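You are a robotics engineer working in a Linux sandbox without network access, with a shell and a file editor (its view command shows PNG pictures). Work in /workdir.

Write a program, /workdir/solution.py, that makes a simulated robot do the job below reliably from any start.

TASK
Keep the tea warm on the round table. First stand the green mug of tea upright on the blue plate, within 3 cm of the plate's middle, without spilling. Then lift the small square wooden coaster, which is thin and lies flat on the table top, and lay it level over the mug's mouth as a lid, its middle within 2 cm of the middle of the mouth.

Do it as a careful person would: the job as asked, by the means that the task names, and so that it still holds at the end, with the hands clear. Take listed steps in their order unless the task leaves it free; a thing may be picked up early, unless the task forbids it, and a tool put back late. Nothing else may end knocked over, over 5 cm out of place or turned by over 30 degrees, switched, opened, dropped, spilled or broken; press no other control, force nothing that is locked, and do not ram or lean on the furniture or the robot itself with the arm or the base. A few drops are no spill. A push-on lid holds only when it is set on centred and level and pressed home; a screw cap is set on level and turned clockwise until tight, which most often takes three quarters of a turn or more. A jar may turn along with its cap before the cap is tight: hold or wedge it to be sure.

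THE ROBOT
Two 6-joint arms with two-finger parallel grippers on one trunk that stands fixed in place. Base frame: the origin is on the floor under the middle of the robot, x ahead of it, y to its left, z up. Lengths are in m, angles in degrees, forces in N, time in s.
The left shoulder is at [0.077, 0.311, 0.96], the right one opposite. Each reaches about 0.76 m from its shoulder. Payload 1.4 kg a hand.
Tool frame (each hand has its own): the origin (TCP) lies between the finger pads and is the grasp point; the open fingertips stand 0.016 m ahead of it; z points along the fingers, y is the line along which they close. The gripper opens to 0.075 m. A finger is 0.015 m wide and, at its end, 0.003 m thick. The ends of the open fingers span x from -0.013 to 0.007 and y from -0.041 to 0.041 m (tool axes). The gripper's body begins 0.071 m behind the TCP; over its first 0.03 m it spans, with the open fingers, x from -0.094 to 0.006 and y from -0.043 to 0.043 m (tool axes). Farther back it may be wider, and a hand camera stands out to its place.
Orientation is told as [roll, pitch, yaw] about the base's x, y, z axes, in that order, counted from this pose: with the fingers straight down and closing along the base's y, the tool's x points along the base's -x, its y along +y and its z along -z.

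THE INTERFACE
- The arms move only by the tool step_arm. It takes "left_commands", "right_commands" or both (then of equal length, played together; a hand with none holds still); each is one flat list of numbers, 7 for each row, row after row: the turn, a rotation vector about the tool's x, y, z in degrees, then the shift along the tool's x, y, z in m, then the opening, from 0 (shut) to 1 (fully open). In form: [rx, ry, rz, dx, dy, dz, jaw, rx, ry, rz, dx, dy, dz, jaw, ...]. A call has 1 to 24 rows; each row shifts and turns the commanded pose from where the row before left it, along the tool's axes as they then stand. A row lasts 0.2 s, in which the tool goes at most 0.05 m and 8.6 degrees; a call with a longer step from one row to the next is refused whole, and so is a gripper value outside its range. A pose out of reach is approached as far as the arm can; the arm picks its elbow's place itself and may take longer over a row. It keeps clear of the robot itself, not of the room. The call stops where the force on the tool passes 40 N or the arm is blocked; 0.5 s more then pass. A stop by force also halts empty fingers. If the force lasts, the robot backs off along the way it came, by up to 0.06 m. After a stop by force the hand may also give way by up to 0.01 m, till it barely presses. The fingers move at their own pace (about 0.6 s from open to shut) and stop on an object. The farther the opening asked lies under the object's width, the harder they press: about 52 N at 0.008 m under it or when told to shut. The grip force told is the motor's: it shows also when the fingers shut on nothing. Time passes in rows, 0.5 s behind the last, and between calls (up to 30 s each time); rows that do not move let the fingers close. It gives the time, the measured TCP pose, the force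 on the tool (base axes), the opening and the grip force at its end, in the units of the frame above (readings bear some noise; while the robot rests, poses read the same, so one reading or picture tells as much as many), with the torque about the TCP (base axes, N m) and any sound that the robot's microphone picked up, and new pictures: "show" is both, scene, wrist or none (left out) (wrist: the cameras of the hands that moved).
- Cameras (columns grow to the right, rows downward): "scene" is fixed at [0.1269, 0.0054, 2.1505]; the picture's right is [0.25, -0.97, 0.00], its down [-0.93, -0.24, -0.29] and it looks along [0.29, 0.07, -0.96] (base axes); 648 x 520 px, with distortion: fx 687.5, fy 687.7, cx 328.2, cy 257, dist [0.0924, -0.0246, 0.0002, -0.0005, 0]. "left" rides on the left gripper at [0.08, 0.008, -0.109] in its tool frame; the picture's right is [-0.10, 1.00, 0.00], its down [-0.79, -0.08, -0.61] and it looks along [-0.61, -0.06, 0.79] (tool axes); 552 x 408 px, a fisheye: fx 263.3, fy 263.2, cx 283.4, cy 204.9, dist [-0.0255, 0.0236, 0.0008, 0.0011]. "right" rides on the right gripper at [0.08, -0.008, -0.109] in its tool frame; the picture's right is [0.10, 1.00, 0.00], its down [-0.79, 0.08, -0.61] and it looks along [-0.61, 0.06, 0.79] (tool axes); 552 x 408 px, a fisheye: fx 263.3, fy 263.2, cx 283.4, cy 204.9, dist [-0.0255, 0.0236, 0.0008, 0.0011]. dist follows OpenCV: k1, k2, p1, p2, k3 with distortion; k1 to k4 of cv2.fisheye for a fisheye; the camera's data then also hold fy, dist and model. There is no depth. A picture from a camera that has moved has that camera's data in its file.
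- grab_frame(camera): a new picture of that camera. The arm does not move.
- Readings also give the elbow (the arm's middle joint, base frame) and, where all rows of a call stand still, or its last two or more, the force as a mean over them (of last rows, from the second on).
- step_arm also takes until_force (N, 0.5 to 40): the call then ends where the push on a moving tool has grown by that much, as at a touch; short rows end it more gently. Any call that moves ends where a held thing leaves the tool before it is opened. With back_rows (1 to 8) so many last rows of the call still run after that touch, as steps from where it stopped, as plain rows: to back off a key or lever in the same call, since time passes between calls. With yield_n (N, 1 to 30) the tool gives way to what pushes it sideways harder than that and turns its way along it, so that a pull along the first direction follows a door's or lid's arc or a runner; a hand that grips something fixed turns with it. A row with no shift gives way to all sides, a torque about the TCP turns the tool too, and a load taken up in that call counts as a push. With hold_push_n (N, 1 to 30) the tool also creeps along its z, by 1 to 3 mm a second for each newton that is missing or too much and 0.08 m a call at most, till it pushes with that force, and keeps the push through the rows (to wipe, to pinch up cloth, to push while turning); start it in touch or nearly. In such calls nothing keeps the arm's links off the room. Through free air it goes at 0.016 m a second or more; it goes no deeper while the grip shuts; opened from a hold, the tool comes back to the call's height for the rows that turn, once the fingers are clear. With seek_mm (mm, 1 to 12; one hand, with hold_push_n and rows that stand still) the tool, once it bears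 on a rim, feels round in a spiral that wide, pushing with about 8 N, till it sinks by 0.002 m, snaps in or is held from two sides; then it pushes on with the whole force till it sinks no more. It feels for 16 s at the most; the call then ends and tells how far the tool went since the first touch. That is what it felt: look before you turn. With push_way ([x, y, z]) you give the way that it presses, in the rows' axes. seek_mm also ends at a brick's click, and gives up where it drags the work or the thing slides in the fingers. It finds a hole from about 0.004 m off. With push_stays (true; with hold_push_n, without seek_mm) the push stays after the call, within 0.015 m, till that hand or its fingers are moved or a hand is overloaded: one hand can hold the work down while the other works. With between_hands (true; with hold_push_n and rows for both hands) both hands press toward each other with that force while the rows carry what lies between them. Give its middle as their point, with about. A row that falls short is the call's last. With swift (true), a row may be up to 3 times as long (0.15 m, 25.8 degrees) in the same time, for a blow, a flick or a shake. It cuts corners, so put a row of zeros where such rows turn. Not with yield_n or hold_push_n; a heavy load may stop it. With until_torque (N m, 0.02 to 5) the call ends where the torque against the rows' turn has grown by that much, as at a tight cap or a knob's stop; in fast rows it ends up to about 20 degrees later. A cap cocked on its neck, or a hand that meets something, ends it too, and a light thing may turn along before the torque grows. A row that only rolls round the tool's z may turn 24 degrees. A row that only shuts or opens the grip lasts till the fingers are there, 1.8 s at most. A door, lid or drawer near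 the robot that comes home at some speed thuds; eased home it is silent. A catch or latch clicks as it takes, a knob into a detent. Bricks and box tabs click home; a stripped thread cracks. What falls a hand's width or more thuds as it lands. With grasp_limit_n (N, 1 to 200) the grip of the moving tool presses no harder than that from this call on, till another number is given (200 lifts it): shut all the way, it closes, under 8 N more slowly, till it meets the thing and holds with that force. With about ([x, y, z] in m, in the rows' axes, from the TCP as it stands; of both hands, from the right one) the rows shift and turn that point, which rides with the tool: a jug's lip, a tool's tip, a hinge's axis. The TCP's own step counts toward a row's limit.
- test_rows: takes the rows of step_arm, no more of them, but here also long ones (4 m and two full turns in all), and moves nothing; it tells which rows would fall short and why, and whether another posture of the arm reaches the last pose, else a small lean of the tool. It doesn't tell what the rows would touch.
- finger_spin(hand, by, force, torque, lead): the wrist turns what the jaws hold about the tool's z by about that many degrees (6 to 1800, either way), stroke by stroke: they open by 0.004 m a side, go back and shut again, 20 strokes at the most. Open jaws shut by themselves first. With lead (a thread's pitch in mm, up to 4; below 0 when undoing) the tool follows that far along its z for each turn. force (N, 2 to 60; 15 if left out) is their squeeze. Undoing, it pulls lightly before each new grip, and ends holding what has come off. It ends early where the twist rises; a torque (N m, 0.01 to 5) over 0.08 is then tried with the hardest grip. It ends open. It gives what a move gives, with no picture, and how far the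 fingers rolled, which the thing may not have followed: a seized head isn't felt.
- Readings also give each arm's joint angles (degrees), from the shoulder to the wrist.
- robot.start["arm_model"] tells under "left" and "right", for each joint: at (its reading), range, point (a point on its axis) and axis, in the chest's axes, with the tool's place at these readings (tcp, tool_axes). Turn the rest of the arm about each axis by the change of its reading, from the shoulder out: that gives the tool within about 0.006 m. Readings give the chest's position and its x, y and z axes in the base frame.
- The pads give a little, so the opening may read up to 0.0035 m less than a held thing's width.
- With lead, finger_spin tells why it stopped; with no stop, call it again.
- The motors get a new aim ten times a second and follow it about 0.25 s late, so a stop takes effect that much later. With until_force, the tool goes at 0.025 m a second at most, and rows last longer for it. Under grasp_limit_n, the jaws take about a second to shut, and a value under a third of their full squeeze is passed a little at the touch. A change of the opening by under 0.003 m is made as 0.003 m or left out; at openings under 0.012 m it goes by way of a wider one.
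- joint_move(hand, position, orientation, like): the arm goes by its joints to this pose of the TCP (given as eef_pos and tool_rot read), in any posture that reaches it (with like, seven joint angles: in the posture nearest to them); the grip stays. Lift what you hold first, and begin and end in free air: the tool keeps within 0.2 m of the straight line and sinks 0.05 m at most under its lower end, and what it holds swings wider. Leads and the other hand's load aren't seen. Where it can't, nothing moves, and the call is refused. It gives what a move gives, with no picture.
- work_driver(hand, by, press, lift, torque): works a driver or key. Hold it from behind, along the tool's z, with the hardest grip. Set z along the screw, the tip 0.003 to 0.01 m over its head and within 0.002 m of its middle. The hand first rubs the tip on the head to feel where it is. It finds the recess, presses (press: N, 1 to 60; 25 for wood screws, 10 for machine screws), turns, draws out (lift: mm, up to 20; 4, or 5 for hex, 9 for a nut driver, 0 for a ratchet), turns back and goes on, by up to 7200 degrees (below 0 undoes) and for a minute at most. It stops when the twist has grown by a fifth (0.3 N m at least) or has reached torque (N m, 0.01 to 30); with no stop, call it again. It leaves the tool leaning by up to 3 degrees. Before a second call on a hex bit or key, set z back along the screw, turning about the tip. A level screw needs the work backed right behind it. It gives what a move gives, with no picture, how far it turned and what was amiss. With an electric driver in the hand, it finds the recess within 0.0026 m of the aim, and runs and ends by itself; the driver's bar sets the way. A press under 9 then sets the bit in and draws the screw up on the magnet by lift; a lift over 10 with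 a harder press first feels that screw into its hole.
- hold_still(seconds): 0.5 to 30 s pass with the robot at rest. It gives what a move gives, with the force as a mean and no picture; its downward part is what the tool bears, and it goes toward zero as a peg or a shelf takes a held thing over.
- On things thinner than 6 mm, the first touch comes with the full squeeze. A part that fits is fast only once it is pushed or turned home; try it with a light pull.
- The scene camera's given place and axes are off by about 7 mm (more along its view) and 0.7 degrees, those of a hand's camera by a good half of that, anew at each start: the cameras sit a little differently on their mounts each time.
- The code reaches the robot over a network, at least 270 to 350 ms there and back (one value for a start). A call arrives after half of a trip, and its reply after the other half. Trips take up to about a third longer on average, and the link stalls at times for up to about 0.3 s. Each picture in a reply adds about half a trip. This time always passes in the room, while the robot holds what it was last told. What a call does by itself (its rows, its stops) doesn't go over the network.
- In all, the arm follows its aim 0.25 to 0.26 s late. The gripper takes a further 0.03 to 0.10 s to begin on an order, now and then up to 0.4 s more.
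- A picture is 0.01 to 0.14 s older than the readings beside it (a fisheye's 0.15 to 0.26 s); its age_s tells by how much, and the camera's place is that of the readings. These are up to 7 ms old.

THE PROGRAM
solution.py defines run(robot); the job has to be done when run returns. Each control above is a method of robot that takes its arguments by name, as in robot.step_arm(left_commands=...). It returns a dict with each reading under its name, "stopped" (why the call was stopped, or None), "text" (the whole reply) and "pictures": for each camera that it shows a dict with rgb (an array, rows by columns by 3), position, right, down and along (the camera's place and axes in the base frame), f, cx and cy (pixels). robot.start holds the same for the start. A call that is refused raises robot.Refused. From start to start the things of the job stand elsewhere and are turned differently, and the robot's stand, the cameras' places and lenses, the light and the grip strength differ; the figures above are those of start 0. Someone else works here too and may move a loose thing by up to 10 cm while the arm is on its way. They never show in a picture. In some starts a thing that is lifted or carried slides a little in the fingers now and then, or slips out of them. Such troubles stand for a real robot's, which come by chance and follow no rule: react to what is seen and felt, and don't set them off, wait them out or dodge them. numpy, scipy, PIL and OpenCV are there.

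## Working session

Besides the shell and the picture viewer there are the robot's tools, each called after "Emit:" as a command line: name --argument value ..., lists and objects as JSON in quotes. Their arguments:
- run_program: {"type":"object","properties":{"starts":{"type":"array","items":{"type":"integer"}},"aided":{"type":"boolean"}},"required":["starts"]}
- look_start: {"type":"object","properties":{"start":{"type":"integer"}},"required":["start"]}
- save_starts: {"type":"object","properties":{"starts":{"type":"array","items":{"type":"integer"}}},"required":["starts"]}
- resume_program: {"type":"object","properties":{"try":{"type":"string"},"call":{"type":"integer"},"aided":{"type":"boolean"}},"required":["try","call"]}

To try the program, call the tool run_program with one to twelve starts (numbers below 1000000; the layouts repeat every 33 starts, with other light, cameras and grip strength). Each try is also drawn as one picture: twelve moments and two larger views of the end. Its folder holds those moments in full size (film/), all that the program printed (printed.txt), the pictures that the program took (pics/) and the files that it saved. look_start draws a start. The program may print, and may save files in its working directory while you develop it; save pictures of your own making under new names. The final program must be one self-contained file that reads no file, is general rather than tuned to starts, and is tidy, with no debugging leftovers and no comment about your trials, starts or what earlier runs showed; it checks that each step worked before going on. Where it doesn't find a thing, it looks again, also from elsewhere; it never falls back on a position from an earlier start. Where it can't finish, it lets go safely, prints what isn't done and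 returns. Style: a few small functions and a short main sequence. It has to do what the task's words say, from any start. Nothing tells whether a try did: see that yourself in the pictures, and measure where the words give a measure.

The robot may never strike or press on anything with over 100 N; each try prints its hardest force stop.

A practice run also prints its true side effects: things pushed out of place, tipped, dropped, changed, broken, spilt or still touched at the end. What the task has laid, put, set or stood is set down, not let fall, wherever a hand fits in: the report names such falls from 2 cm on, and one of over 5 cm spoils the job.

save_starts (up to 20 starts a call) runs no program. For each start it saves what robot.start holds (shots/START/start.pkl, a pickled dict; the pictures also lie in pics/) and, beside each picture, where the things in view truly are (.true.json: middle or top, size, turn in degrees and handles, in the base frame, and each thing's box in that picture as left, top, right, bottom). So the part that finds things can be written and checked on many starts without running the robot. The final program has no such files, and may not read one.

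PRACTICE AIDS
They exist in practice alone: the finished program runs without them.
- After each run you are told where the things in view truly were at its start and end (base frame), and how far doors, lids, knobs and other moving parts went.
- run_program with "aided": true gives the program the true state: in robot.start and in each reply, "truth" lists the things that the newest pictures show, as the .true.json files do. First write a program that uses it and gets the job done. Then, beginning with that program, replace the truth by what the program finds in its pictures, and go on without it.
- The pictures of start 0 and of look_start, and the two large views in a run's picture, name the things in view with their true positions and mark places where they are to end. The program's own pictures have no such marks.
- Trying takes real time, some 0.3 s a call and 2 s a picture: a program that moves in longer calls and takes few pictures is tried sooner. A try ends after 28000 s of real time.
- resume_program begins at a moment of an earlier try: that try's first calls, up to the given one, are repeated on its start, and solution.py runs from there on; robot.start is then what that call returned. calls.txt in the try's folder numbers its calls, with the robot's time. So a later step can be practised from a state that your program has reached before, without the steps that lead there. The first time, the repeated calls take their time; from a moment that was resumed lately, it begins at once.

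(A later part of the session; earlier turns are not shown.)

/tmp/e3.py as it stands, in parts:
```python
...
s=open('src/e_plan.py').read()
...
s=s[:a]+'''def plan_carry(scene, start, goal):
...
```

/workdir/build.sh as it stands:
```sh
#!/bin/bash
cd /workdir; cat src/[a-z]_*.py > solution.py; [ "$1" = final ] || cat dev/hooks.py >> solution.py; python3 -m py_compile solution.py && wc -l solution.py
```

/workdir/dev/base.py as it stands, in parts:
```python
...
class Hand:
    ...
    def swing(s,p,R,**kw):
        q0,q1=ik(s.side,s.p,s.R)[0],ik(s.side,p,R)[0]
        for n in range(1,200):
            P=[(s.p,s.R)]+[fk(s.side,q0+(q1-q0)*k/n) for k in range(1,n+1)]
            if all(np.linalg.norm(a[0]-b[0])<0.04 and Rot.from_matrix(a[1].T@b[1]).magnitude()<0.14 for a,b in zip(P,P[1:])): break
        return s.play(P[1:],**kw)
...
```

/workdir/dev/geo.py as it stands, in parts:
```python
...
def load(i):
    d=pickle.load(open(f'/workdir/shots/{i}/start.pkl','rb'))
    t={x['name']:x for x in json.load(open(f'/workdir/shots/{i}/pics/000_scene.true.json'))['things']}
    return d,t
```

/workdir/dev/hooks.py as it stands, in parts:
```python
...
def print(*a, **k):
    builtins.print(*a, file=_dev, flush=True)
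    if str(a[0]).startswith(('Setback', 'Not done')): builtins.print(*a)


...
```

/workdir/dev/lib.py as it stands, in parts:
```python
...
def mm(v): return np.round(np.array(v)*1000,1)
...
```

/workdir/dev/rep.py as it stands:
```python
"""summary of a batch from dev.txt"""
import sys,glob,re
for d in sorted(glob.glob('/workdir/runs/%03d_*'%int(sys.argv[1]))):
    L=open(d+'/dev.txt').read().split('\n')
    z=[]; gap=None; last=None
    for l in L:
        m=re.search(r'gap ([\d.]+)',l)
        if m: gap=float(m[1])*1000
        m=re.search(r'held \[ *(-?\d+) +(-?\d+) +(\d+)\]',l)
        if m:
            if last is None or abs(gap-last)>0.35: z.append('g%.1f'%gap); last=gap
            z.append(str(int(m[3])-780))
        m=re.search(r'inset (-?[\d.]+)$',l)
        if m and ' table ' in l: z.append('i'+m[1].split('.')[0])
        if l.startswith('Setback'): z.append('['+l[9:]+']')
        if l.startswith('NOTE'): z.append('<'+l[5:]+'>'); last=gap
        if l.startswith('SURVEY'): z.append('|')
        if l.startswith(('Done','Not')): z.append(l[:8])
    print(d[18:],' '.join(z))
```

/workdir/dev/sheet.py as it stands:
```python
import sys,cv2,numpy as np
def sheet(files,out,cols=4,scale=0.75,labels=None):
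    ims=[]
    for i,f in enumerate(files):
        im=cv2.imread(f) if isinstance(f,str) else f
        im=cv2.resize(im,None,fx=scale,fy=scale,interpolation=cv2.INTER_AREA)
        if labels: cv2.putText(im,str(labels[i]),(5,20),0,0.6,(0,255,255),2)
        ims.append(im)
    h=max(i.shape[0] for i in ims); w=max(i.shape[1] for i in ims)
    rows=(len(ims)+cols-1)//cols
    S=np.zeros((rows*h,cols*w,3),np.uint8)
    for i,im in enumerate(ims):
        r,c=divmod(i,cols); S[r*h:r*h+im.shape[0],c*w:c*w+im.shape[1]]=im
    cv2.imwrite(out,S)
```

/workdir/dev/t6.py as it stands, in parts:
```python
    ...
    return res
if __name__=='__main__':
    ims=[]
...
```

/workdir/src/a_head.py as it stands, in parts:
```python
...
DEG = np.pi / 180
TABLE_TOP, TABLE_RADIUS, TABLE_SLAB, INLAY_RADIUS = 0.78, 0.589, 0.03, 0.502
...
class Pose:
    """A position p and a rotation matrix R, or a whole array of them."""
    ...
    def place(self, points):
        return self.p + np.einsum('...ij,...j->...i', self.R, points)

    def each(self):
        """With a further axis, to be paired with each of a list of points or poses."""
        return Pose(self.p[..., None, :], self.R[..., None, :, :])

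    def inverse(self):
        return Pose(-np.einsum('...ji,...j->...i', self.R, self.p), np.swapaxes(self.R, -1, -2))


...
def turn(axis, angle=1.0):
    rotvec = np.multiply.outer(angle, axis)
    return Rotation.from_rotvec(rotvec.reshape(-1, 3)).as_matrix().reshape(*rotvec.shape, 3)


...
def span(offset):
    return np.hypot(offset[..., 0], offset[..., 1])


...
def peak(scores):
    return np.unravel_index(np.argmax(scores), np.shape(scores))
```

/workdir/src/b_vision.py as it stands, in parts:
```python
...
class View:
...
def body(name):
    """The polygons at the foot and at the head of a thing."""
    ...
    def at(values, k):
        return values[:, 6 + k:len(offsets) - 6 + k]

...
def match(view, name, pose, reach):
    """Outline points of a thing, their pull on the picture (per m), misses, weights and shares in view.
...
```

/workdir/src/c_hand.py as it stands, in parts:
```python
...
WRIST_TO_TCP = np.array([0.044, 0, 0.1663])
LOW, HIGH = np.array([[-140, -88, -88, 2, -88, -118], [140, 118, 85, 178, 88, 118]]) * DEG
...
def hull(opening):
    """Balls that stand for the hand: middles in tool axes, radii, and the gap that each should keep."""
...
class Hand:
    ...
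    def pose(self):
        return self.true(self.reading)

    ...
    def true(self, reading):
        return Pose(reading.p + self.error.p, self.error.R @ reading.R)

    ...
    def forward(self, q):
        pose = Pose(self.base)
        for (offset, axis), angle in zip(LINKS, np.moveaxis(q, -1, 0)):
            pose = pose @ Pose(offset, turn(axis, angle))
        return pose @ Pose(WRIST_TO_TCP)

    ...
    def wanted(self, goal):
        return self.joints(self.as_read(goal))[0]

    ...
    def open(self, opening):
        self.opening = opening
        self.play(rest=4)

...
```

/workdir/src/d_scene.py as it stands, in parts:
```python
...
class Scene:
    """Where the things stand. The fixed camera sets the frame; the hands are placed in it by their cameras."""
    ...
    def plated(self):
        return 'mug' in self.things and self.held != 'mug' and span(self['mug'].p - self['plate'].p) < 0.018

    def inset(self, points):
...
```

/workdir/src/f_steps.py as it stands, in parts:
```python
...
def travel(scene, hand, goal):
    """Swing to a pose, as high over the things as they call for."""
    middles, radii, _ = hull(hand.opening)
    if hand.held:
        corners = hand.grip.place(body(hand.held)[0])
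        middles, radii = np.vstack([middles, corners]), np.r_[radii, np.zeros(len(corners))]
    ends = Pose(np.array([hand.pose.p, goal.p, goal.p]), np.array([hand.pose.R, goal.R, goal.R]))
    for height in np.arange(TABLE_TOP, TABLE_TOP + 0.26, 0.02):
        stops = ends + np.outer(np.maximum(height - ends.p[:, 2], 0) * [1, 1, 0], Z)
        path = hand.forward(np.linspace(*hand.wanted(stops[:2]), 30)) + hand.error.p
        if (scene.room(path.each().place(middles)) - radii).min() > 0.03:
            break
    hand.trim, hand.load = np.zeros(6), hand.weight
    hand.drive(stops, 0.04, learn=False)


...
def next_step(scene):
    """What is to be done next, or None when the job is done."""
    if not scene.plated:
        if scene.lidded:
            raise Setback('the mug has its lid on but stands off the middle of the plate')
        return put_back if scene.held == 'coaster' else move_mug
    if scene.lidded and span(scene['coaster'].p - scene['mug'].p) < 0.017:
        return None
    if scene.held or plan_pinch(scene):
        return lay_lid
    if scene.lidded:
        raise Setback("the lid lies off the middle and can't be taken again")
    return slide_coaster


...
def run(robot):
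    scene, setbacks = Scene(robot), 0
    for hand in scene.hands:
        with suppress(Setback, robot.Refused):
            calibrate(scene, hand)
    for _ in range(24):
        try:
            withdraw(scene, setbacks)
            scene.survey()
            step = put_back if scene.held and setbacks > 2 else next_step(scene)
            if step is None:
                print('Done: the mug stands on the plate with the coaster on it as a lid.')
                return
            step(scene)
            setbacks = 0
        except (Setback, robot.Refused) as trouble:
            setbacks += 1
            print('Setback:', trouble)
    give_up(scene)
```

View /workdir/runs/028_start117/film.png

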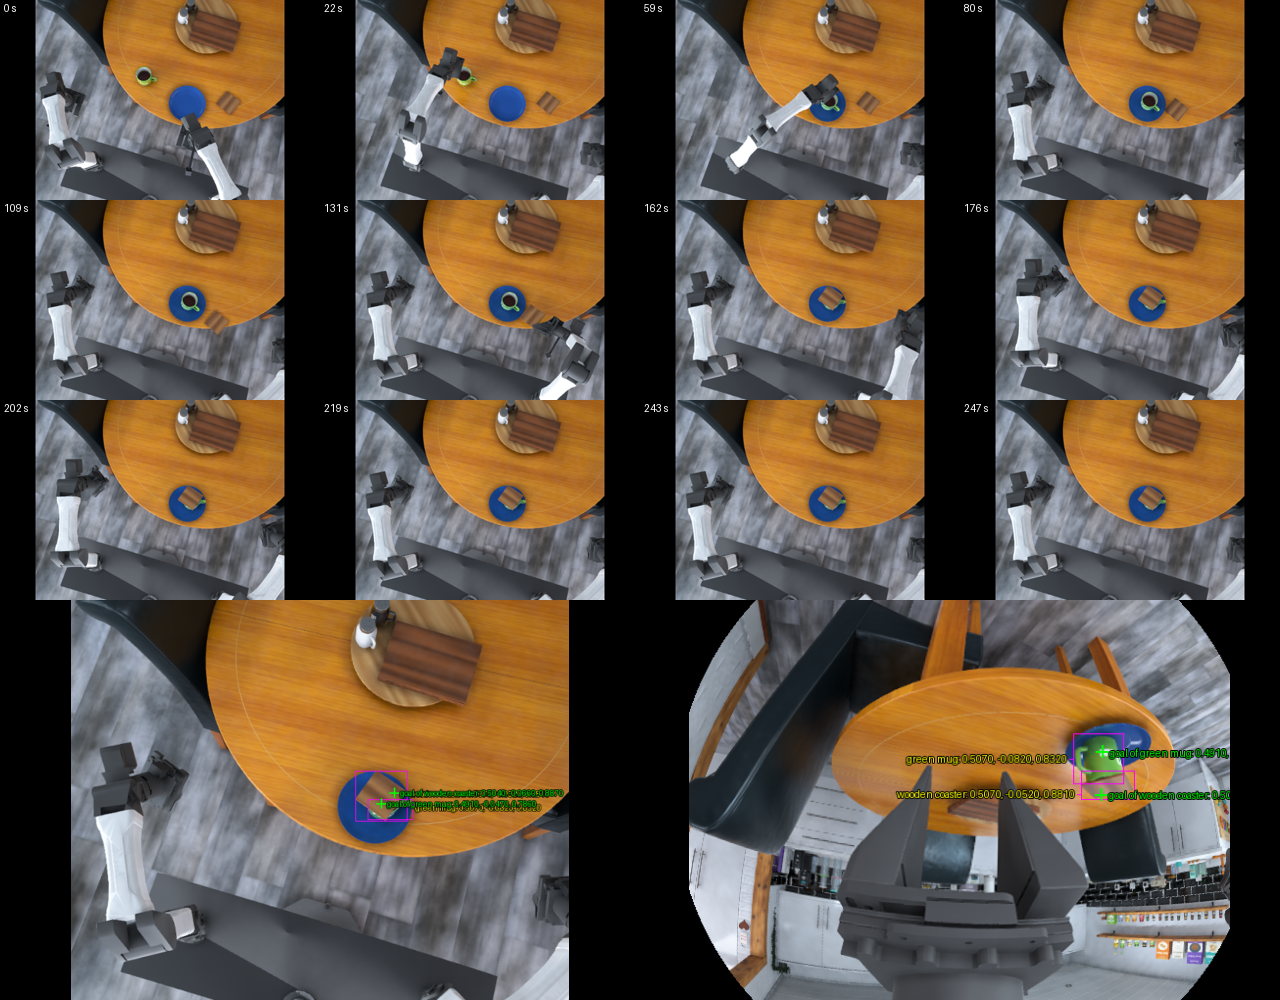

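```bash
cd /workdir; cat dev/lib.py | head -40; sed -n 66,80p runs/028_start117/calls.txt | cut -c1-200; cat > dev/t37.py <<'E'
import sys,pickle; sys.path.insert(0,'/workdir/dev')
from lib import *
np.set_printoptions(precision=1,suppress=True,linewidth=200)
M=pickle.load(open('/workdir/runs/%s/moves.pkl'%sys.argv[1],'rb'))
for m in M:
    if m['n'] in map(int,sys.argv[2:]):
        print(m['n'],m['side'],m['who'],m['held']); print(m['a0']/DEG); print(np.array(m['aims'])/DEG); print(m['m1']/DEG)
E
python3 dev/t37.py 028_start117 69 73
```

```text
import sys,time,pickle,glob,os; sys.path.insert(0,'/workdir/dev')
from sheet import sheet
exec(''.join(open(f).read() for f in sorted(glob.glob('/workdir/src/[a-z]_*.py'))))
np.set_printoptions(precision=1,suppress=True,linewidth=220)
def mm(v): return np.round(np.array(v)*1000,1)
def rundir(n):
    a,*b=str(n).split('_'); return glob.glob('/workdir/runs/%03d_start%s'%(int(a),b[0] if b else '*'))[0]
def logs(n): return pickle.load(open(rundir(n)+'/log.pkl','rb'))
import json,functools
@functools.lru_cache(None)
def picindex(n,cam):
    return sorted(glob.glob('%s/pics/*_%s.png'%(rundir(n),cam)))
def picfile(n,f):
    cam=f['lens']['file'].split('_')[1]
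    if 'k' in f['lens']: return picindex(n,cam)[f['lens']['k']]
    names=sorted({g['lens']['file'] for g in logs(n) if g['lens']['file'].endswith(cam)})
    return picindex(n,cam)[1+names.index(f['lens']['file'])]
def mkview(n,f,mask=True):
    rgb=cv2.imread(picfile(n,f))[...,::-1]
    v=View({**f['lens'],'rgb':rgb}); v.pose=Pose(*f['cam'])
    if mask: v.clear=np.float32(np.unpackbits(f['clear'])[:v.clear.size].reshape(v.clear.shape))
    return v
def poses_of(d): return {k:Pose(*p) for k,p in d.items()}
def draw(v,poses,im=None,S=2,colour=None):
    if im is None:
        im=np.float32(v.lens['rgb'][...,::-1]); im[v.clear<0.5]=im[v.clear<0.5]*0.75+[30,0,20]
        im=cv2.resize(np.uint8(im),None,fx=S,fy=S,interpolation=cv2.INTER_CUBIC)
    keep=v.pose; v.pose=poses.get('camera',v.pose)
    for name,p in poses.items():
        if name=='camera': continue
        pts,pull,miss,w,sh=match(v,name,p,3)
        for px,m,ww,s in zip(v.pixels(pts),miss,w,sh):
            if s>0 and np.all(abs(px)<2000):
                cv2.circle(im,tuple(np.int32((px+0.5)*S-0.5)),1,colour or ((0,255,0) if ww>0.5*s and abs(m)<1.5 else (0,0,255)),-1)
    v.pose=keep
    return im
66 124.9 s step_arm
67 126.0 s step_arm
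68 127.9 s step_arm
69 129.5 s step_arm
70 130.8 s step_arm
71 131.4 s grab_frame
72 137.3 s step_arm
73 139.3 s step_arm
74 140.6 s step_arm
75 141.2 s grab_frame
76 142.7 s step_arm
77 143.9 s step_arm
78 144.6 s grab_frame
79 145.8 s step_arm
80 147.1 s step_arm
69 right drive coaster
[-18.9  44.7  19.9 126.9  75.8 -10.4]
[[-15.6  40.8  24.8 112.3  76.3   3.1]
 [-12.5  37.8  29.1  98.5  75.5  15.9]]
[-12.7  39.   28.3  99.8  75.6  15.2]
73 right drive coaster
[-12.5  37.8  29.1  98.5  75.5  15.9]
[[-12.7  16.   15.5 134.1  75.6  15.2]
 [ 52.6  27.3  27.4  42.6 -70.4  95.5]
 [ 52.4  41.6  29.8  25.9 -70.2  95.3]]
[ 52.5  41.2  29.5  26.2 -69.9  95.6]
```

```bash
cd /workdir; cat > dev/t38.py <<'E'
"""clearance along each swing of a run, from its logs"""
import sys,pickle,re,ast; sys.path.insert(0,'/workdir/dev')
from lib import *
class R: pass
def analyse(d,verbose=()):
    M=pickle.load(open(d+'/moves.pkl','rb')); L=pickle.load(open(d+'/log.pkl','rb'))
    h=Hand.__new__(Hand); sc=Scene.__new__(Scene); sc.hands=[]
    looks=[f for f in L if 'reading' in f]
    out=[]
    for m in M:
        if m['held']!='coaster' or len(m['aims'])!=3: continue
        prev=[f for f in looks if int(f['lens']['file'][:3])<m['n'] and f['ctx']['side']==m['side']][-1]
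        sc.things={k:Pose(*v) for k,v in prev['poses'].items()}
        for k,v in [f for f in L if f['ctx']=={} and 'mug' in f['out'] and int(f['lens']['file'][:3])<m['n']][-1]['out'].items():
            pass
        h.base=np.array([0.06,0.3*(1 if m['side']=='left' else -1),0.96])
        cam=Pose(*prev['out']['camera']); true=cam@Pose(*prev['ctx']['mount']).inverse(); rd=Pose(*prev['reading'])
        err=true.p-rd.p
        grip=true.inverse()@sc.things.pop('coaster')
        mid,rad,_=hull(0.0); cor=grip.place(body('coaster')[0]); mid=np.vstack([mid,cor,cor.mean(0)]); rad=np.r_[rad,np.zeros(5)]
        q=np.linspace(m['aims'][0],m['aims'][1],30)
        path=h.forward(q)+err
        room=sc.room(path.each().place(mid))-rad
        k,j=peak(-room)
        out.append('%s n%d z%.3f room %.0f (step %d ball %d) dq %s'%(d[14:],m['n'],path.p[0,2],room.min()*1000,k,j,(m['aims'][1]-m['aims'][0])/DEG))
        if verbose:
            for k in range(0,30,2): print(k,mm(path.p[k]),mm(path[k].place(cor)[:,2].min()),mm(room[k].min()))
    return out
if __name__=='__main__':
    for a in sys.argv[1:]:
        for d in sorted(glob.glob('/workdir/runs/'+a)):
            try: print(*analyse(d,'*' not in a),sep='\n')
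            except Exception as e: print(d,repr(e))
E
python3 dev/t38.py 028_start117; python3 dev/t38.py '028*' '025*'
```

```text
0 [ 384.2 -195.7 1027.9] 998.9 120.9
2 [ 394.7 -177.7  996.6] 953.9 75.9
4 [ 407.6 -161.3  968.9] 914.8 36.8
6 [ 422.7 -145.7  945.5] 883.0 15.1
8 [ 439.4 -130.1  927.2] 859.5 4.6
10 [ 456.8 -113.9  914.6] 845.0 5.7
12 [473.9 -96.9 907.9] 839.4 13.8
14 [489.4 -79.  907.2] 842.6 13.1
16 [502.  -60.5 912. ] 853.6 18.6
18 [510.5 -41.9 921.9] 871.3 29.5
20 [514.  -23.9 935.9] 894.0 44.9
22 [511.7  -7.5 952.8] 919.8 63.6
24 [503.3   6.5 971.3] 946.6 72.9
26 [488.7  17.2 989.9] 972.3 82.3
28 [ 468.2   24.2 1007.1] 994.9 91.2
028_start117 n73 z1.028 room 3 (step 9 ball 23) dq [  65.2   11.2   11.9  -91.5 -146.1   80.3]
028_start101 n76 z0.970 room 36 (step 20 ball 18) dq [  68.1   14.8   -6.1  -29.2 -133.5   22.4]
028_start107 n72 z0.970 room 38 (step 25 ball 18) dq [  79.6   21.8  -12.4  -34.  -126.6   25.6]
028_start109 n70 z0.965 room 36 (step 19 ball 18) dq [  67.6   14.3  -12.4  -12.6 -131.4   32.3]
028_start110 n82 z1.030 room 44 (step 15 ball 23) dq [  64.3    7.5   -1.9  -19.8 -133.1   51.3]
028_start111 n72 z0.968 room 36 (step 18 ball 22) dq [  67.9   33.3  -30.3  -35.2 -138.3   35. ]
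028_start112 n69 z0.969 room 37 (step 25 ball 18) dq [  63.    30.5  -28.   -27.9 -123.5   26.4]
028_start113 n66 z0.968 room 40 (step 23 ball 18) dq [  60.4   16.5  -23.3   -1.2 -126.3   21.9]
028_start114 n74 z0.907 room 38 (step 16 ball 23) dq [ 23.6  21.8 -33.9  -5.4  28.   14.6]
028_start115 n68 z0.926 room 40 (step 13 ball 23) dq [ 31.   28.8 -33.8 -21.7   9.1  24.6]
028_start117 n73 z1.028 room 3 (step 9 ball 23) dq [  65.2   11.2   11.9  -91.5 -146.1   80.3]
028_start125 n70 z0.926 room 39 (step 16 ball 23) dq [ 30.9  28.4 -42.4  -7.    3.1  19.4]
028_start130 n102 z0.946 room 30 (step 23 ball 18) dq [  60.2   25.2  -27.9  -20.3 -116.2   15.2]
025_start12 n72 z0.963 room 34 (step 26 ball 18) dq [  70.9   32.2  -29.9  -27.2 -131.3   32.8]
025_start19 n78 z1.009 room 29 (step 22 ball 23) dq [  68.2   27.3  -19.5  -33.7 -132.5   37. ]
025_start31 n119 z0.966 room 41 (step 23 ball 18) dq [  58.    25.9  -33.2  -11.3 -120.7   13. ]
025_start4 n74 z0.966 room 29 (step 20 ball 23) dq [  68.3   30.9  -23.5  -41.4 -131.3   27.7]
025_start4 n106 z0.940 room 36 (step 27 ball 8) dq [  3.8  17.1 -22.2  -6.2 -26.5  -8. ]
025_start5 n70 z0.971 room 38 (step 20 ball 18) dq [  75.     8.1   -1.1  -11.9 -128.1   35.7]
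025_start6 n72 z0.968 room 39 (step 26 ball 18) dq [  77.2   34.6  -34.2  -23.3 -131.2   28.9]
025_start7 n82 z1.007 room 43 (step 16 ball 22) dq [  73.7   32.7  -16.2  -74.  -149.7   37.7]
025_start9 n123 z1.030 room 36 (step 18 ball 26) dq [  55.8   28.1  -36.    -5.6 -118.3   24.8]
```

```bash
cd /workdir; cp -r src old/src_028; python3 - <<'E'
import sys; sys.path.insert(0,'/workdir/dev'); from sub import sub
sub('src/f_steps.py',
("""    ends = Pose(np.array([hand.pose.p, goal.p, goal.p]), np.array([hand.pose.R, goal.R, goal.R]))
    for height in np.arange(TABLE_TOP, TABLE_TOP + 0.26, 0.02):
        stops = ends + np.outer(np.maximum(height - ends.p[:, 2], 0) * [1, 1, 0], Z)
        path = hand.forward(np.linspace(*hand.wanted(stops[:2]), 30)) + hand.error.p
        if (scene.room(path.each().place(middles)) - radii).min() > 0.03:
            break
    hand.trim, hand.load = np.zeros(6), hand.weight
    hand.drive(stops, 0.04, learn=False)
""","""    swing = hand.true(hand.forward(np.linspace(hand.wanted(hand.pose), hand.wanted(goal), 5)))
    for height in np.arange(TABLE_TOP, TABLE_TOP + 0.26, 0.02):
        stops = swing + np.outer(np.maximum(height - swing.p[:, 2], 0), Z)
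        q = np.clip(hand.wanted(stops), LOW, HIGH)
        path = hand.true(hand.forward(np.linspace(q[:-1], q[1:], 10)))
        if (scene.room(path.each().place(middles)) - radii).min() > 0.03:
            break
    hand.trim, hand.load = np.zeros(6), hand.weight
    hand.drive(Pose(np.array([*stops.p, goal.p]), np.array([*stops.R, goal.R])), 0.04, learn=False)
"""),
("""    if not scene.plated:
        if scene.lidded:""","""    if not scene.plated:
        if scene.lidded:"""),
("""    for _ in range(24):
        try:
            withdraw""","""    for _ in range(24):
        if setbacks > 6:
            break
        try:
            withdraw"""))
sub('src/d_scene.py',
("""        return 'mug' in self.things and self.held != 'mug' and span(self['mug'].p - self['plate'].p) < 0.018
""","""        \"\"\"Whether the mug stands in the plate's middle; until the lid is on, with some leeway to spare.\"\"\"
        leeway = 0.027 if self.lidded else 0.015
        return 'mug' in self.things and self.held != 'mug' and span(self['mug'].p - self['plate'].p) < leeway
"""))
E
cat > dev/t39.py <<'E'
"""replay all logged swings with the present planner"""
import sys,pickle,re,ast; sys.path.insert(0,'/workdir/dev')
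from lib import *
rows=[]
class H(Hand):
    def __init__(s): pass
    @property
    def reading(s): return s.rd
    def drive(s,goals,pace,learn=True): s.stops=goals
for a in sys.argv[1:]:
  for d in sorted(glob.glob('/workdir/runs/'+a)):
    M=pickle.load(open(d+'/moves.pkl','rb')); L=pickle.load(open(d+'/log.pkl','rb'))
    txt=open(d+'/dev.txt').read().split('\n'); things={}; at={}
    for l in txt:
        if l.startswith('SURVEY'):
            t=ast.literal_eval(l[7:l.index('}')+1]); things={k:Pose(np.array(p)/1000,turn(Z,y*DEG)) for k,(p,y) in t.items()}
        m=re.match(r' *(\d+) t\d+ . travel/',l)
        if m: at[int(m[1])]=things
    looks=[f for f in L if 'reading' in f]
    for m in M:
        if m['n'] not in at or len(m['aims'])<3: continue
        h=H(); h.base=np.array([0.06,0.3*(1 if m['side']=='left' else -1),0.96]); h.held=m['held']; h.opening=0.04 if not h.held else 0
        h.rd=h.forward(m['m0']); h.error=Pose(np.zeros(3))
        sc=Scene.__new__(Scene); sc.hands=[h]; sc.things=at[m['n']]
        prev=[f for f in looks if int(f['lens']['file'][:3])<m['n'] and f['ctx']['side']==m['side']]
        if prev:
            prev=prev[-1]; true=Pose(*prev['out']['camera'])@Pose(*prev['ctx']['mount']).inverse(); rd=Pose(*prev['reading'])
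            h.error=Pose(true.p-rd.p,true.R@rd.R.T)
            if h.held: h.grip=true.inverse()@Pose(*prev['poses'][h.held])
        if not sc.things or h.held=='mug': continue
        goal=h.true(h.forward(m['aims'][-1]))
        travel(sc,h,goal)
        mid,rad,_=hull(h.opening)
        if h.held: cor=h.grip.place(body(h.held)[0]); mid=np.vstack([mid,cor]); rad=np.r_[rad,np.zeros(4)]
        def ev(q):
            q=np.clip(q,LOW+2*DEG,HIGH-2*DEG)
            path=h.true(h.forward(np.linspace(q[:-2],q[1:-1],20)))
            full=h.true(h.forward(np.linspace(q[:-1],q[1:],20))); w=full.place(-WRIST_TO_TCP)
            off=np.maximum(w[...,0]-0.24,abs(w[...,1])-0.32).min()
            return (sc.room(path.each().place(mid))-rad).min()*1000, path.p[...,2].max(), off*1000, w[...,2].max()
        q=h.wanted(h.stops)
        rows.append((d[14:],m['n'],h.held,*ev(np.array(m['aims'])),*ev(q),(np.minimum(q-LOW,HIGH-q).min()/DEG)))
print(len(rows))
f='%-14s n%3d %-8s old room %4.0f z %.3f trunk %4.0f wz %.3f | new room %4.0f z %.3f trunk %4.0f wz %.3f lim %.0f'
for key in (3,7,9,11):
    print('by',key)
    for r in sorted(rows,key=lambda r:r[key])[:8]: print(f%r)
print('wz')
for r in sorted(rows,key=lambda r:-r[10])[:6]: print(f%r)
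E
python3 dev/t39.py '028*' '025*' '026*'
```

```text
270
by 3
028_start117   n107 None     old room  -26 z 1.034 trunk  125 wz 1.198 | new room  -25 z 1.032 trunk  127 wz 1.196 lim 10
028_start117   n143 None     old room  -25 z 1.034 trunk  125 wz 1.198 | new room  -24 z 1.032 trunk  127 wz 1.196 lim 10
028_start117   n125 None     old room  -25 z 1.034 trunk  124 wz 1.198 | new room  -24 z 1.032 trunk  127 wz 1.196 lim 10
028_start117   n142 None     old room  -22 z 1.034 trunk  125 wz 1.198 | new room  -21 z 1.032 trunk  127 wz 1.196 lim 13
028_start117   n106 None     old room  -21 z 1.034 trunk  125 wz 1.198 | new room  -20 z 1.032 trunk  127 wz 1.196 lim 13
028_start117   n124 None     old room  -21 z 1.034 trunk  125 wz 1.198 | new room  -20 z 1.032 trunk  127 wz 1.196 lim 13
028_start117   n119 None     old room  -18 z 1.081 trunk   89 wz 1.242 | new room  -20 z 1.079 trunk   89 wz 1.240 lim 11
028_start117   n137 None     old room  -18 z 1.081 trunk   90 wz 1.242 | new room  -20 z 1.079 trunk   90 wz 1.241 lim 11
by 7
028_start117   n107 None     old room  -26 z 1.034 trunk  125 wz 1.198 | new room  -25 z 1.032 trunk  127 wz 1.196 lim 10
028_start117   n143 None     old room  -25 z 1.034 trunk  125 wz 1.198 | new room  -24 z 1.032 trunk  127 wz 1.196 lim 10
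028_start117   n125 None     old room  -25 z 1.034 trunk  124 wz 1.198 | new room  -24 z 1.032 trunk  127 wz 1.196 lim 10
028_start117   n142 None     old room  -22 z 1.034 trunk  125 wz 1.198 | new room  -21 z 1.032 trunk  127 wz 1.196 lim 13
028_start117   n106 None     old room  -21 z 1.034 trunk  125 wz 1.198 | new room  -20 z 1.032 trunk  127 wz 1.196 lim 13
028_start117   n124 None     old room  -21 z 1.034 trunk  125 wz 1.198 | new room  -20 z 1.032 trunk  127 wz 1.196 lim 13
028_start117   n119 None     old room  -18 z 1.081 trunk   89 wz 1.242 | new room  -20 z 1.079 trunk   89 wz 1.240 lim 11
028_start117   n137 None     old room  -18 z 1.081 trunk   90 wz 1.242 | new room  -20 z 1.079 trunk   90 wz 1.241 lim 11
by 9
028_start117   n 89 None     old room   46 z 1.041 trunk   -7 wz 1.205 | new room   32 z 1.034 trunk   -8 wz 1.199 lim 12
028_start107   n 88 None     old room   52 z 1.038 trunk   -1 wz 1.201 | new room   32 z 1.032 trunk   -1 wz 1.196 lim 12
025_start7     n 99 None     old room   52 z 1.038 trunk    1 wz 1.201 | new room   47 z 1.032 trunk    2 wz 1.196 lim 3
028_start101   n 92 None     old room   52 z 1.038 trunk   40 wz 1.201 | new room   33 z 1.032 trunk   40 wz 1.196 lim 10
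028_start117   n 73 coaster  old room    3 z 1.028 trunk   44 wz 1.065 | new room   43 z 1.001 trunk   44 wz 1.126 lim 12
025_start5     n 86 None     old room   52 z 1.037 trunk   50 wz 1.201 | new room   31 z 1.031 trunk   50 wz 1.195 lim 2
025_start6     n 88 None     old room   51 z 1.037 trunk   50 wz 1.201 | new room   48 z 1.032 trunk   51 wz 1.196 lim 15
025_start7     n 82 coaster  old room   50 z 1.007 trunk   50 wz 1.043 | new room   37 z 0.966 trunk   51 wz 1.045 lim 6
by 11
025_start5     n 86 None     old room   52 z 1.037 trunk   50 wz 1.201 | new room   31 z 1.031 trunk   50 wz 1.195 lim 2
025_start7     n 99 None     old room   52 z 1.038 trunk    1 wz 1.201 | new room   47 z 1.032 trunk    2 wz 1.196 lim 3
025_start7     n 82 coaster  old room   50 z 1.007 trunk   50 wz 1.043 | new room   37 z 0.966 trunk   51 wz 1.045 lim 6
025_start12    n 88 None     old room   48 z 1.038 trunk   59 wz 1.201 | new room   40 z 1.032 trunk   60 wz 1.196 lim 7
028_start110   n 82 coaster  old room   47 z 1.030 trunk  112 wz 1.065 | new room   30 z 0.960 trunk  112 wz 1.035 lim 7
028_start114   n 89 None     old room   36 z 1.033 trunk  125 wz 1.198 | new room   36 z 1.032 trunk  127 wz 1.196 lim 7
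028_start111   n 88 None     old room   52 z 1.038 trunk   81 wz 1.202 | new room   40 z 1.032 trunk   83 wz 1.196 lim 8
028_start109   n 86 None     old room   51 z 1.038 trunk   85 wz 1.201 | new room   32 z 1.031 trunk   85 wz 1.196 lim 8
wz
028_start117   n113 None     old room   53 z 1.079 trunk   89 wz 1.243 | new room   53 z 1.082 trunk   87 wz 1.243 lim 11
028_start117   n131 None     old room   51 z 1.079 trunk   90 wz 1.243 | new room   51 z 1.082 trunk   88 wz 1.243 lim 11
028_start117   n 94 None     old room   51 z 1.079 trunk   89 wz 1.243 | new room   51 z 1.082 trunk   88 wz 1.243 lim 14
028_start117   n112 None     old room   50 z 1.079 trunk   89 wz 1.243 | new room   50 z 1.082 trunk   88 wz 1.243 lim 14
028_start117   n130 None     old room   50 z 1.079 trunk   89 wz 1.243 | new room   50 z 1.082 trunk   87 wz 1.243 lim 14
028_start117   n 95 None     old room   45 z 1.079 trunk   90 wz 1.243 | new room   45 z 1.082 trunk   88 wz 1.243 lim 11
```

```bash
cd /workdir; python3 - <<'E'
import sys; sys.path.insert(0,'/workdir/dev'); from sub import sub
sub('src/f_steps.py',("- radii).min() > 0.03:","- radii).min() > 0.04:"))
sub('dev/t39.py',("        if not sc.things or h.held=='mug': continue\n","        if not sc.things or h.held=='mug' or 'start117' in d and m['n']>93: continue\n"))
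E
python3 dev/t39.py '028*' '025*' '026*' | sed -n 1,37p; ./build.sh
```

```text
252
by 3
028_start125   n 57 None     old room    1 z 1.032 trunk  126 wz 1.195 | new room    2 z 1.030 trunk  127 wz 1.194 lim 21
028_start117   n 73 coaster  old room    3 z 1.028 trunk   44 wz 1.065 | new room   43 z 1.001 trunk   44 wz 1.126 lim 12
028_start130   n 89 None     old room    5 z 1.038 trunk  124 wz 1.201 | new room    0 z 1.036 trunk  124 wz 1.200 lim 24
025_start31    n106 None     old room    5 z 1.034 trunk  128 wz 1.198 | new room   -2 z 1.033 trunk  128 wz 1.197 lim 15
025_start19    n 64 None     old room    5 z 1.032 trunk  129 wz 1.196 | new room    2 z 1.030 trunk  130 wz 1.194 lim 17
028_start115   n 55 None     old room    8 z 1.030 trunk  127 wz 1.194 | new room    8 z 1.028 trunk  127 wz 1.192 lim 23
028_start113   n 53 None     old room    9 z 1.036 trunk  128 wz 1.199 | new room   -1 z 1.034 trunk  128 wz 1.198 lim 22
025_start6     n 59 None     old room    9 z 1.032 trunk  125 wz 1.195 | new room    4 z 1.030 trunk  126 wz 1.194 lim 18
by 7
025_start31    n106 None     old room    5 z 1.034 trunk  128 wz 1.198 | new room   -2 z 1.033 trunk  128 wz 1.197 lim 15
028_start113   n 53 None     old room    9 z 1.036 trunk  128 wz 1.199 | new room   -1 z 1.034 trunk  128 wz 1.198 lim 22
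028_start130   n 89 None     old room    5 z 1.038 trunk  124 wz 1.201 | new room    0 z 1.036 trunk  124 wz 1.200 lim 24
028_start125   n 57 None     old room    1 z 1.032 trunk  126 wz 1.195 | new room    2 z 1.030 trunk  127 wz 1.194 lim 21
025_start19    n 64 None     old room    5 z 1.032 trunk  129 wz 1.196 | new room    2 z 1.030 trunk  130 wz 1.194 lim 17
025_start6     n 59 None     old room    9 z 1.032 trunk  125 wz 1.195 | new room    4 z 1.030 trunk  126 wz 1.194 lim 18
028_start109   n 57 None     old room    9 z 1.032 trunk  126 wz 1.196 | new room    4 z 1.030 trunk  126 wz 1.194 lim 20
025_start5     n 57 None     old room   15 z 1.034 trunk  126 wz 1.198 | new room    5 z 1.032 trunk  127 wz 1.196 lim 23
by 9
028_start117   n 89 None     old room   46 z 1.041 trunk   -7 wz 1.205 | new room   46 z 1.034 trunk   -8 wz 1.199 lim 12
028_start107   n 88 None     old room   52 z 1.038 trunk   -1 wz 1.201 | new room   48 z 1.032 trunk   -1 wz 1.196 lim 12
025_start7     n 99 None     old room   52 z 1.038 trunk    1 wz 1.201 | new room   47 z 1.032 trunk    2 wz 1.196 lim 3
028_start101   n 92 None     old room   52 z 1.038 trunk   40 wz 1.201 | new room   40 z 1.032 trunk   40 wz 1.196 lim 10
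028_start117   n 73 coaster  old room    3 z 1.028 trunk   44 wz 1.065 | new room   43 z 1.001 trunk   44 wz 1.126 lim 12
025_start5     n 86 None     old room   52 z 1.037 trunk   50 wz 1.201 | new room   51 z 1.031 trunk   50 wz 1.195 lim 2
025_start6     n 88 None     old room   51 z 1.037 trunk   50 wz 1.201 | new room   48 z 1.032 trunk   51 wz 1.196 lim 15
025_start7     n 82 coaster  old room   50 z 1.007 trunk   50 wz 1.043 | new room   51 z 0.986 trunk   51 wz 1.065 lim 6
by 11
025_start5     n 86 None     old room   52 z 1.037 trunk   50 wz 1.201 | new room   51 z 1.031 trunk   50 wz 1.195 lim 2
025_start7     n 99 None     old room   52 z 1.038 trunk    1 wz 1.201 | new room   47 z 1.032 trunk    2 wz 1.196 lim 3
025_start7     n 82 coaster  old room   50 z 1.007 trunk   50 wz 1.043 | new room   51 z 0.986 trunk   51 wz 1.065 lim 6
025_start12    n 88 None     old room   48 z 1.038 trunk   59 wz 1.201 | new room   40 z 1.032 trunk   60 wz 1.196 lim 7
028_start110   n 82 coaster  old room   47 z 1.030 trunk  112 wz 1.065 | new room   50 z 0.980 trunk  112 wz 1.055 lim 7
028_start114   n 89 None     old room   36 z 1.033 trunk  125 wz 1.198 | new room   47 z 1.032 trunk  127 wz 1.196 lim 7
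028_start111   n 88 None     old room   52 z 1.038 trunk   81 wz 1.202 | new room   52 z 1.032 trunk   83 wz 1.196 lim 8
028_start109   n 86 None     old room   51 z 1.038 trunk   85 wz 1.201 | new room   48 z 1.031 trunk   85 wz 1.196 lim 8
1294 solution.py
```

Emit:
run_program --starts '[150,99,100,102,119,120,121,122,123,124,126,127]'

```text
start 150: the program ran to its end; ended at 151 s after 86 calls; force stops 0; side effects: none; picture: runs/029_start150/film.png
truly, at the start (base frame, m): green mug middle [0.562, 0.2, 0.826], turned -90.0 degrees; waffle plate top [0.491, -0.047, 0.786], turned 0.0 degrees; wooden coaster middle [0.562, -0.262, 0.783], turned 157.0 degrees; side plate middle [0.491, -0.047, 0.79], turned 0.0 degrees
truly, at the end (base frame, m): green mug middle [0.488, -0.062, 0.832], turned -120.0 degrees; waffle plate top [0.491, -0.047, 0.786], turned 0.0 degrees; wooden coaster middle [0.493, -0.037, 0.881], turned 73.0 degrees

start 99: the program ran to its end; ended at 175 s after 93 calls; force stops 0; side effects: none; picture: runs/029_start99/film.png
truly, at the start (base frame, m): green mug middle [0.674, 0.167, 0.826], turned -90.0 degrees; waffle plate top [0.61, -0.043, 0.786], turned -81.0 degrees; wooden coaster middle [0.55, -0.285, 0.783], turned -88.0 degrees; side plate middle [0.61, -0.043, 0.79], turned -81.0 degrees
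truly, at the end (base frame, m): green mug middle [0.613, -0.063, 0.832], turned -101.0 degrees; waffle plate top [0.61, -0.043, 0.786], turned -81.0 degrees; wooden coaster middle [0.612, -0.04, 0.881], turned -144.0 degrees
truly, parts that move: bamboo turntable turns from 0 (shut) to 360 (open) degrees: 0 at the start, 0 to 0 on the way, 0 at the end
Setback: the right hand doesn't see the coaster where it was

start 100: the program ran to its end; ended at 149 s after 82 calls; force stops 0; side effects: none; picture: runs/029_start100/film.png
truly, at the start (base frame, m): green mug middle [0.537, 0.23, 0.826], turned -90.0 degrees; waffle plate top [0.63, 0.005, 0.786], turned 78.0 degrees; wooden coaster middle [0.543, -0.203, 0.783], turned 114.0 degrees; side plate middle [0.63, 0.005, 0.79], turned 78.0 degrees
truly, at the end (base frame, m): green mug middle [0.631, -0.012, 0.832], turned -104.0 degrees; waffle plate top [0.63, 0.005, 0.786], turned 78.0 degrees; wooden coaster middle [0.632, 0.016, 0.881], turned 43.0 degrees
truly, parts that move: bamboo turntable turns from 0 (shut) to 360 (open) degrees: 0 at the start, 0 to 0 on the way, 0 at the end

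start 102: the program ran to its end; ended at 169 s after 92 calls; force stops 0; side effects: none; picture: runs/029_start102/film.png
truly, at the start (base frame, m): green mug middle [0.616, 0.221, 0.826], turned -90.0 degrees; waffle plate top [0.525, 0.003, 0.786], turned -166.0 degrees; wooden coaster middle [0.548, -0.19, 0.783], turned 171.0 degrees; side plate middle [0.525, 0.003, 0.79], turned -166.0 degrees
truly, at the end (base frame, m): green mug middle [0.52, -0.012, 0.832], turned -113.0 degrees; waffle plate top [0.525, 0.003, 0.786], turned -166.0 degrees; wooden coaster middle [0.521, 0.012, 0.881], turned 90.0 degrees
truly, parts that move: bamboo turntable turns from 0 (shut) to 360 (open) degrees: 0 at the start, 0 to 0 on the way, 0 at the end
Setback: the right hand doesn't see the coaster where it was

start 119: the program ran to its end; ended at 163 s after 94 calls; force stops 0; side effects: none; picture: runs/029_start119/film.png
truly, at the start (base frame, m): green mug middle [0.471, 0.185, 0.826], turned -90.0 degrees; waffle plate top [0.591, -0.034, 0.786], turned 33.0 degrees; wooden coaster middle [0.597, -0.251, 0.783], turned -126.0 degrees; side plate middle [0.591, -0.034, 0.79], turned 33.0 degrees
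truly, at the end (base frame, m): green mug middle [0.59, -0.053, 0.832], turned -99.0 degrees; waffle plate top [0.591, -0.034, 0.786], turned 33.0 degrees; wooden coaster middle [0.59, -0.021, 0.881], turned 170.0 degrees
truly, parts that move: bamboo turntable turns from 0 (shut) to 360 (open) degrees: 0 at the start, 0 to 0 on the way, 0 at the end

start 120: the program ran to its end; ended at 151 s after 84 calls; force stops 0; side effects: none; picture: runs/029_start120/film.png
truly, at the start (base frame, m): green mug middle [0.565, 0.166, 0.826], turned -90.0 degrees; waffle plate top [0.617, -0.024, 0.786], turned -78.0 degrees; wooden coaster middle [0.51, -0.276, 0.783], turned 96.0 degrees; side plate middle [0.617, -0.024, 0.79], turned -78.0 degrees
truly, at the end (base frame, m): green mug middle [0.619, -0.043, 0.832], turned -101.0 degrees; waffle plate top [0.617, -0.024, 0.786], turned -78.0 degrees; wooden coaster middle [0.618, -0.016, 0.881], turned 36.0 degrees
truly, parts that move: bamboo turntable turns from 0 (shut) to 360 (open) degrees: 0 at the start, 0 to 0 on the way, 0 at the end

start 121: the program ran to its end; ended at 151 s after 84 calls; force stops 0; side effects: none; picture: runs/029_start121/film.png
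truly, at the start (base frame, m): green mug middle [0.575, 0.218, 0.826], turned -90.0 degrees; waffle plate top [0.666, 0.038, 0.786], turned 176.0 degrees; wooden coaster middle [0.578, -0.194, 0.783], turned 167.0 degrees; side plate middle [0.666, 0.038, 0.79], turned 176.0 degrees
truly, at the end (base frame, m): green mug middle [0.666, 0.021, 0.832], turned -100.0 degrees; waffle plate top [0.666, 0.038, 0.786], turned 176.0 degrees; wooden coaster middle [0.659, 0.047, 0.881], turned 107.0 degrees
truly, parts that move: bamboo turntable turns from 0 (shut) to 360 (open) degrees: 0 at the start, 0 to 0 on the way, 0 at the end

start 122: the program ran to its end; ended at 151 s after 88 calls; force stops 0; side effects: none; picture: runs/029_start122/film.png
truly, at the start (base frame, m): green mug middle [0.637, 0.17, 0.826], turned -90.0 degrees; waffle plate top [0.672, -0.013, 0.786], turned 180.0 degrees; wooden coaster middle [0.549, -0.225, 0.783], turned 138.0 degrees
truly, at the end (base frame, m): green mug middle [0.676, -0.029, 0.832], turned -94.0 degrees; waffle plate top [0.672, -0.013, 0.786], turned 180.0 degrees; wooden coaster middle [0.671, -0.002, 0.881], turned 76.0 degrees
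truly, parts that move: bamboo turntable turns from 0 (shut) to 360 (open) degrees: 0 at the start, 0 to 0 on the way, 0 at the end

start 123: the program ran to its end; ended at 184 s after 102 calls; force stops 0; side effects: none; picture: runs/029_start123/film.png
truly, at the start (base frame, m): green mug middle [0.663, 0.237, 0.826], turned -90.0 degrees; waffle plate top [0.657, 0.005, 0.786], turned 5.0 degrees; wooden coaster middle [0.659, -0.189, 0.783], turned 73.0 degrees; side plate middle [0.657, 0.005, 0.79], turned 5.0 degrees
truly, at the end (base frame, m): green mug middle [0.657, -0.011, 0.832], turned -103.0 degrees; waffle plate top [0.657, 0.005, 0.786], turned 5.0 degrees; wooden coaster middle [0.65, 0.015, 0.881], turned 20.0 degrees
truly, parts that move: bamboo turntable turns from 0 (shut) to 360 (open) degrees: 0 at the start, 0 to 0 on the way, 0 at the end

start 124: the program ran to its end; ended at 161 s after 92 calls; force stops 0; side effects: none; picture: runs/029_start124/film.png
truly, at the start (base frame, m): green mug middle [0.697, 0.2, 0.826], turned -90.0 degrees; waffle plate top [0.618, -0.087, 0.786], turned 6.0 degrees; wooden coaster middle [0.638, -0.271, 0.783], turned 170.0 degrees; side plate middle [0.618, -0.087, 0.79], turned 6.0 degrees
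truly, at the end (base frame, m): green mug middle [0.618, -0.103, 0.832], turned -110.0 degrees; waffle plate top [0.618, -0.087, 0.786], turned 6.0 degrees; wooden coaster middle [0.619, -0.081, 0.881], turned 104.0 degrees
truly, parts that move: bamboo turntable turns from 0 (shut) to 360 (open) degrees: 0 at the start, 0 to 0 on the way, 0 at the end

start 126: the program ran to its end; ended at 158 s after 86 calls; force stops 0; side effects: none; picture: runs/029_start126/film.png
truly, at the start (base frame, m): green mug middle [0.58, 0.22, 0.826], turned -90.0 degrees; waffle plate top [0.601, -0.013, 0.786], turned 99.0 degrees; wooden coaster middle [0.654, -0.224, 0.783], turned -174.0 degrees; side plate middle [0.601, -0.013, 0.79], turned 99.0 degrees
truly, at the end (base frame, m): green mug middle [0.605, -0.033, 0.832], turned -103.0 degrees; waffle plate top [0.601, -0.013, 0.786], turned 99.0 degrees; wooden coaster middle [0.602, -0.007, 0.881], turned 113.0 degrees
truly, parts that move: bamboo turntable turns from 0 (shut) to 360 (open) degrees: 0 at the start, 0 to 0 on the way, 0 at the end

start 127: the program ran to its end; ended at 174 s after 94 calls; force stops 0; side effects: none; picture: runs/029_start127/film.png
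truly, at the start (base frame, m): green mug middle [0.622, 0.279, 0.826], turned -90.0 degrees; waffle plate top [0.491, 0.054, 0.786], turned -151.0 degrees; wooden coaster middle [0.498, -0.175, 0.783], turned 143.0 degrees; side plate middle [0.491, 0.054, 0.79], turned -151.0 degrees
truly, at the end (base frame, m): green mug middle [0.486, 0.036, 0.832], turned -118.0 degrees; waffle plate top [0.491, 0.054, 0.786], turned -151.0 degrees; wooden coaster middle [0.484, 0.06, 0.881], turned 60.0 degrees
Setback: the right hand doesn't see the coaster where it was
```

```bash
cd /workdir; python3 dev/rep.py 29
```

```text
start100 | <dip 47 gap 0.0078> 6 15 9 19 9 | <press dip 60> i30 i22 i18 | g4.4 57 135 126 109 99 | Done: th
start102 | <dip 58 gap 0.0073> 7 15 6 9 19 10 | [the right hand doesn't see the coaster where it was] | <press dip 60> i37 i31 i26 | g4.6 52 144 128 113 99 | Done: th
start119 | <dip 49 gap 0.0080> 14 13 16 11 14 10 | <press dip 60> i105 i46 i35 i30 i30 i29 i28 i27 | g4.6 63 134 127 110 99 | Done: th
start120 | <dip 41 gap 0.0077> 9 11 9 15 17 10 | <press dip 60> i40 i31 i28 | g4.5 59 138 126 110 99 | Done: th
start121 | <dip 38 gap 0.0079> 6 13 11 17 9 | <press dip 60> i92 i37 i30 i27 | g4.6 58 141 126 110 100 | Done: th
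start122 | <dip 37 gap 0.0082> 3 11 g7.4 15 22 10 | <press dip 60> i40 i31 i27 | g4.6 61 138 126 107 114 109 98 | Done: th
start123 | <dip 40 gap 0.0089> 4 11 15 12 19 10 | <press dip 60> i111 i103 i97 | <press dip 60> i45 i34 i26 | g4.6 54 155 122 114 98 | Done: th
start124 | <dip 35 gap 0.0081> 3 15 4 7 22 19 9 | <press dip 60> i67 i35 i31 i29 i29 i28 | g4.5 57 142 125 109 100 | Done: th
start126 | <dip 50 gap 0.0085> 9 16 8 17 19 9 | <press dip 56> i82 i32 i29 i27 | g4.4 56 140 128 109 97 | Done: th
start127 | <dip 58 gap 0.0078> 9 12 14 20 16 10 | [the right hand doesn't see the coaster where it was] | <press dip 60> i71 i37 i29 i29 | g4.6 63 140 127 108 98 | Done: th
start150 | <dip 58 gap 0.0075> 8 17 10 18 10 | <press dip 60> i74 i37 i31 i30 i26 | g4.6 63 149 128 112 99 | Done: th
start99 | <dip 43 gap 0.0073> 3 15 9 21 16 g7.7 10 | [the right hand doesn't see the coaster where it was] | <press dip 60> i35 i26 | g4.6 56 145 127 108 112 101 | Done: th
```

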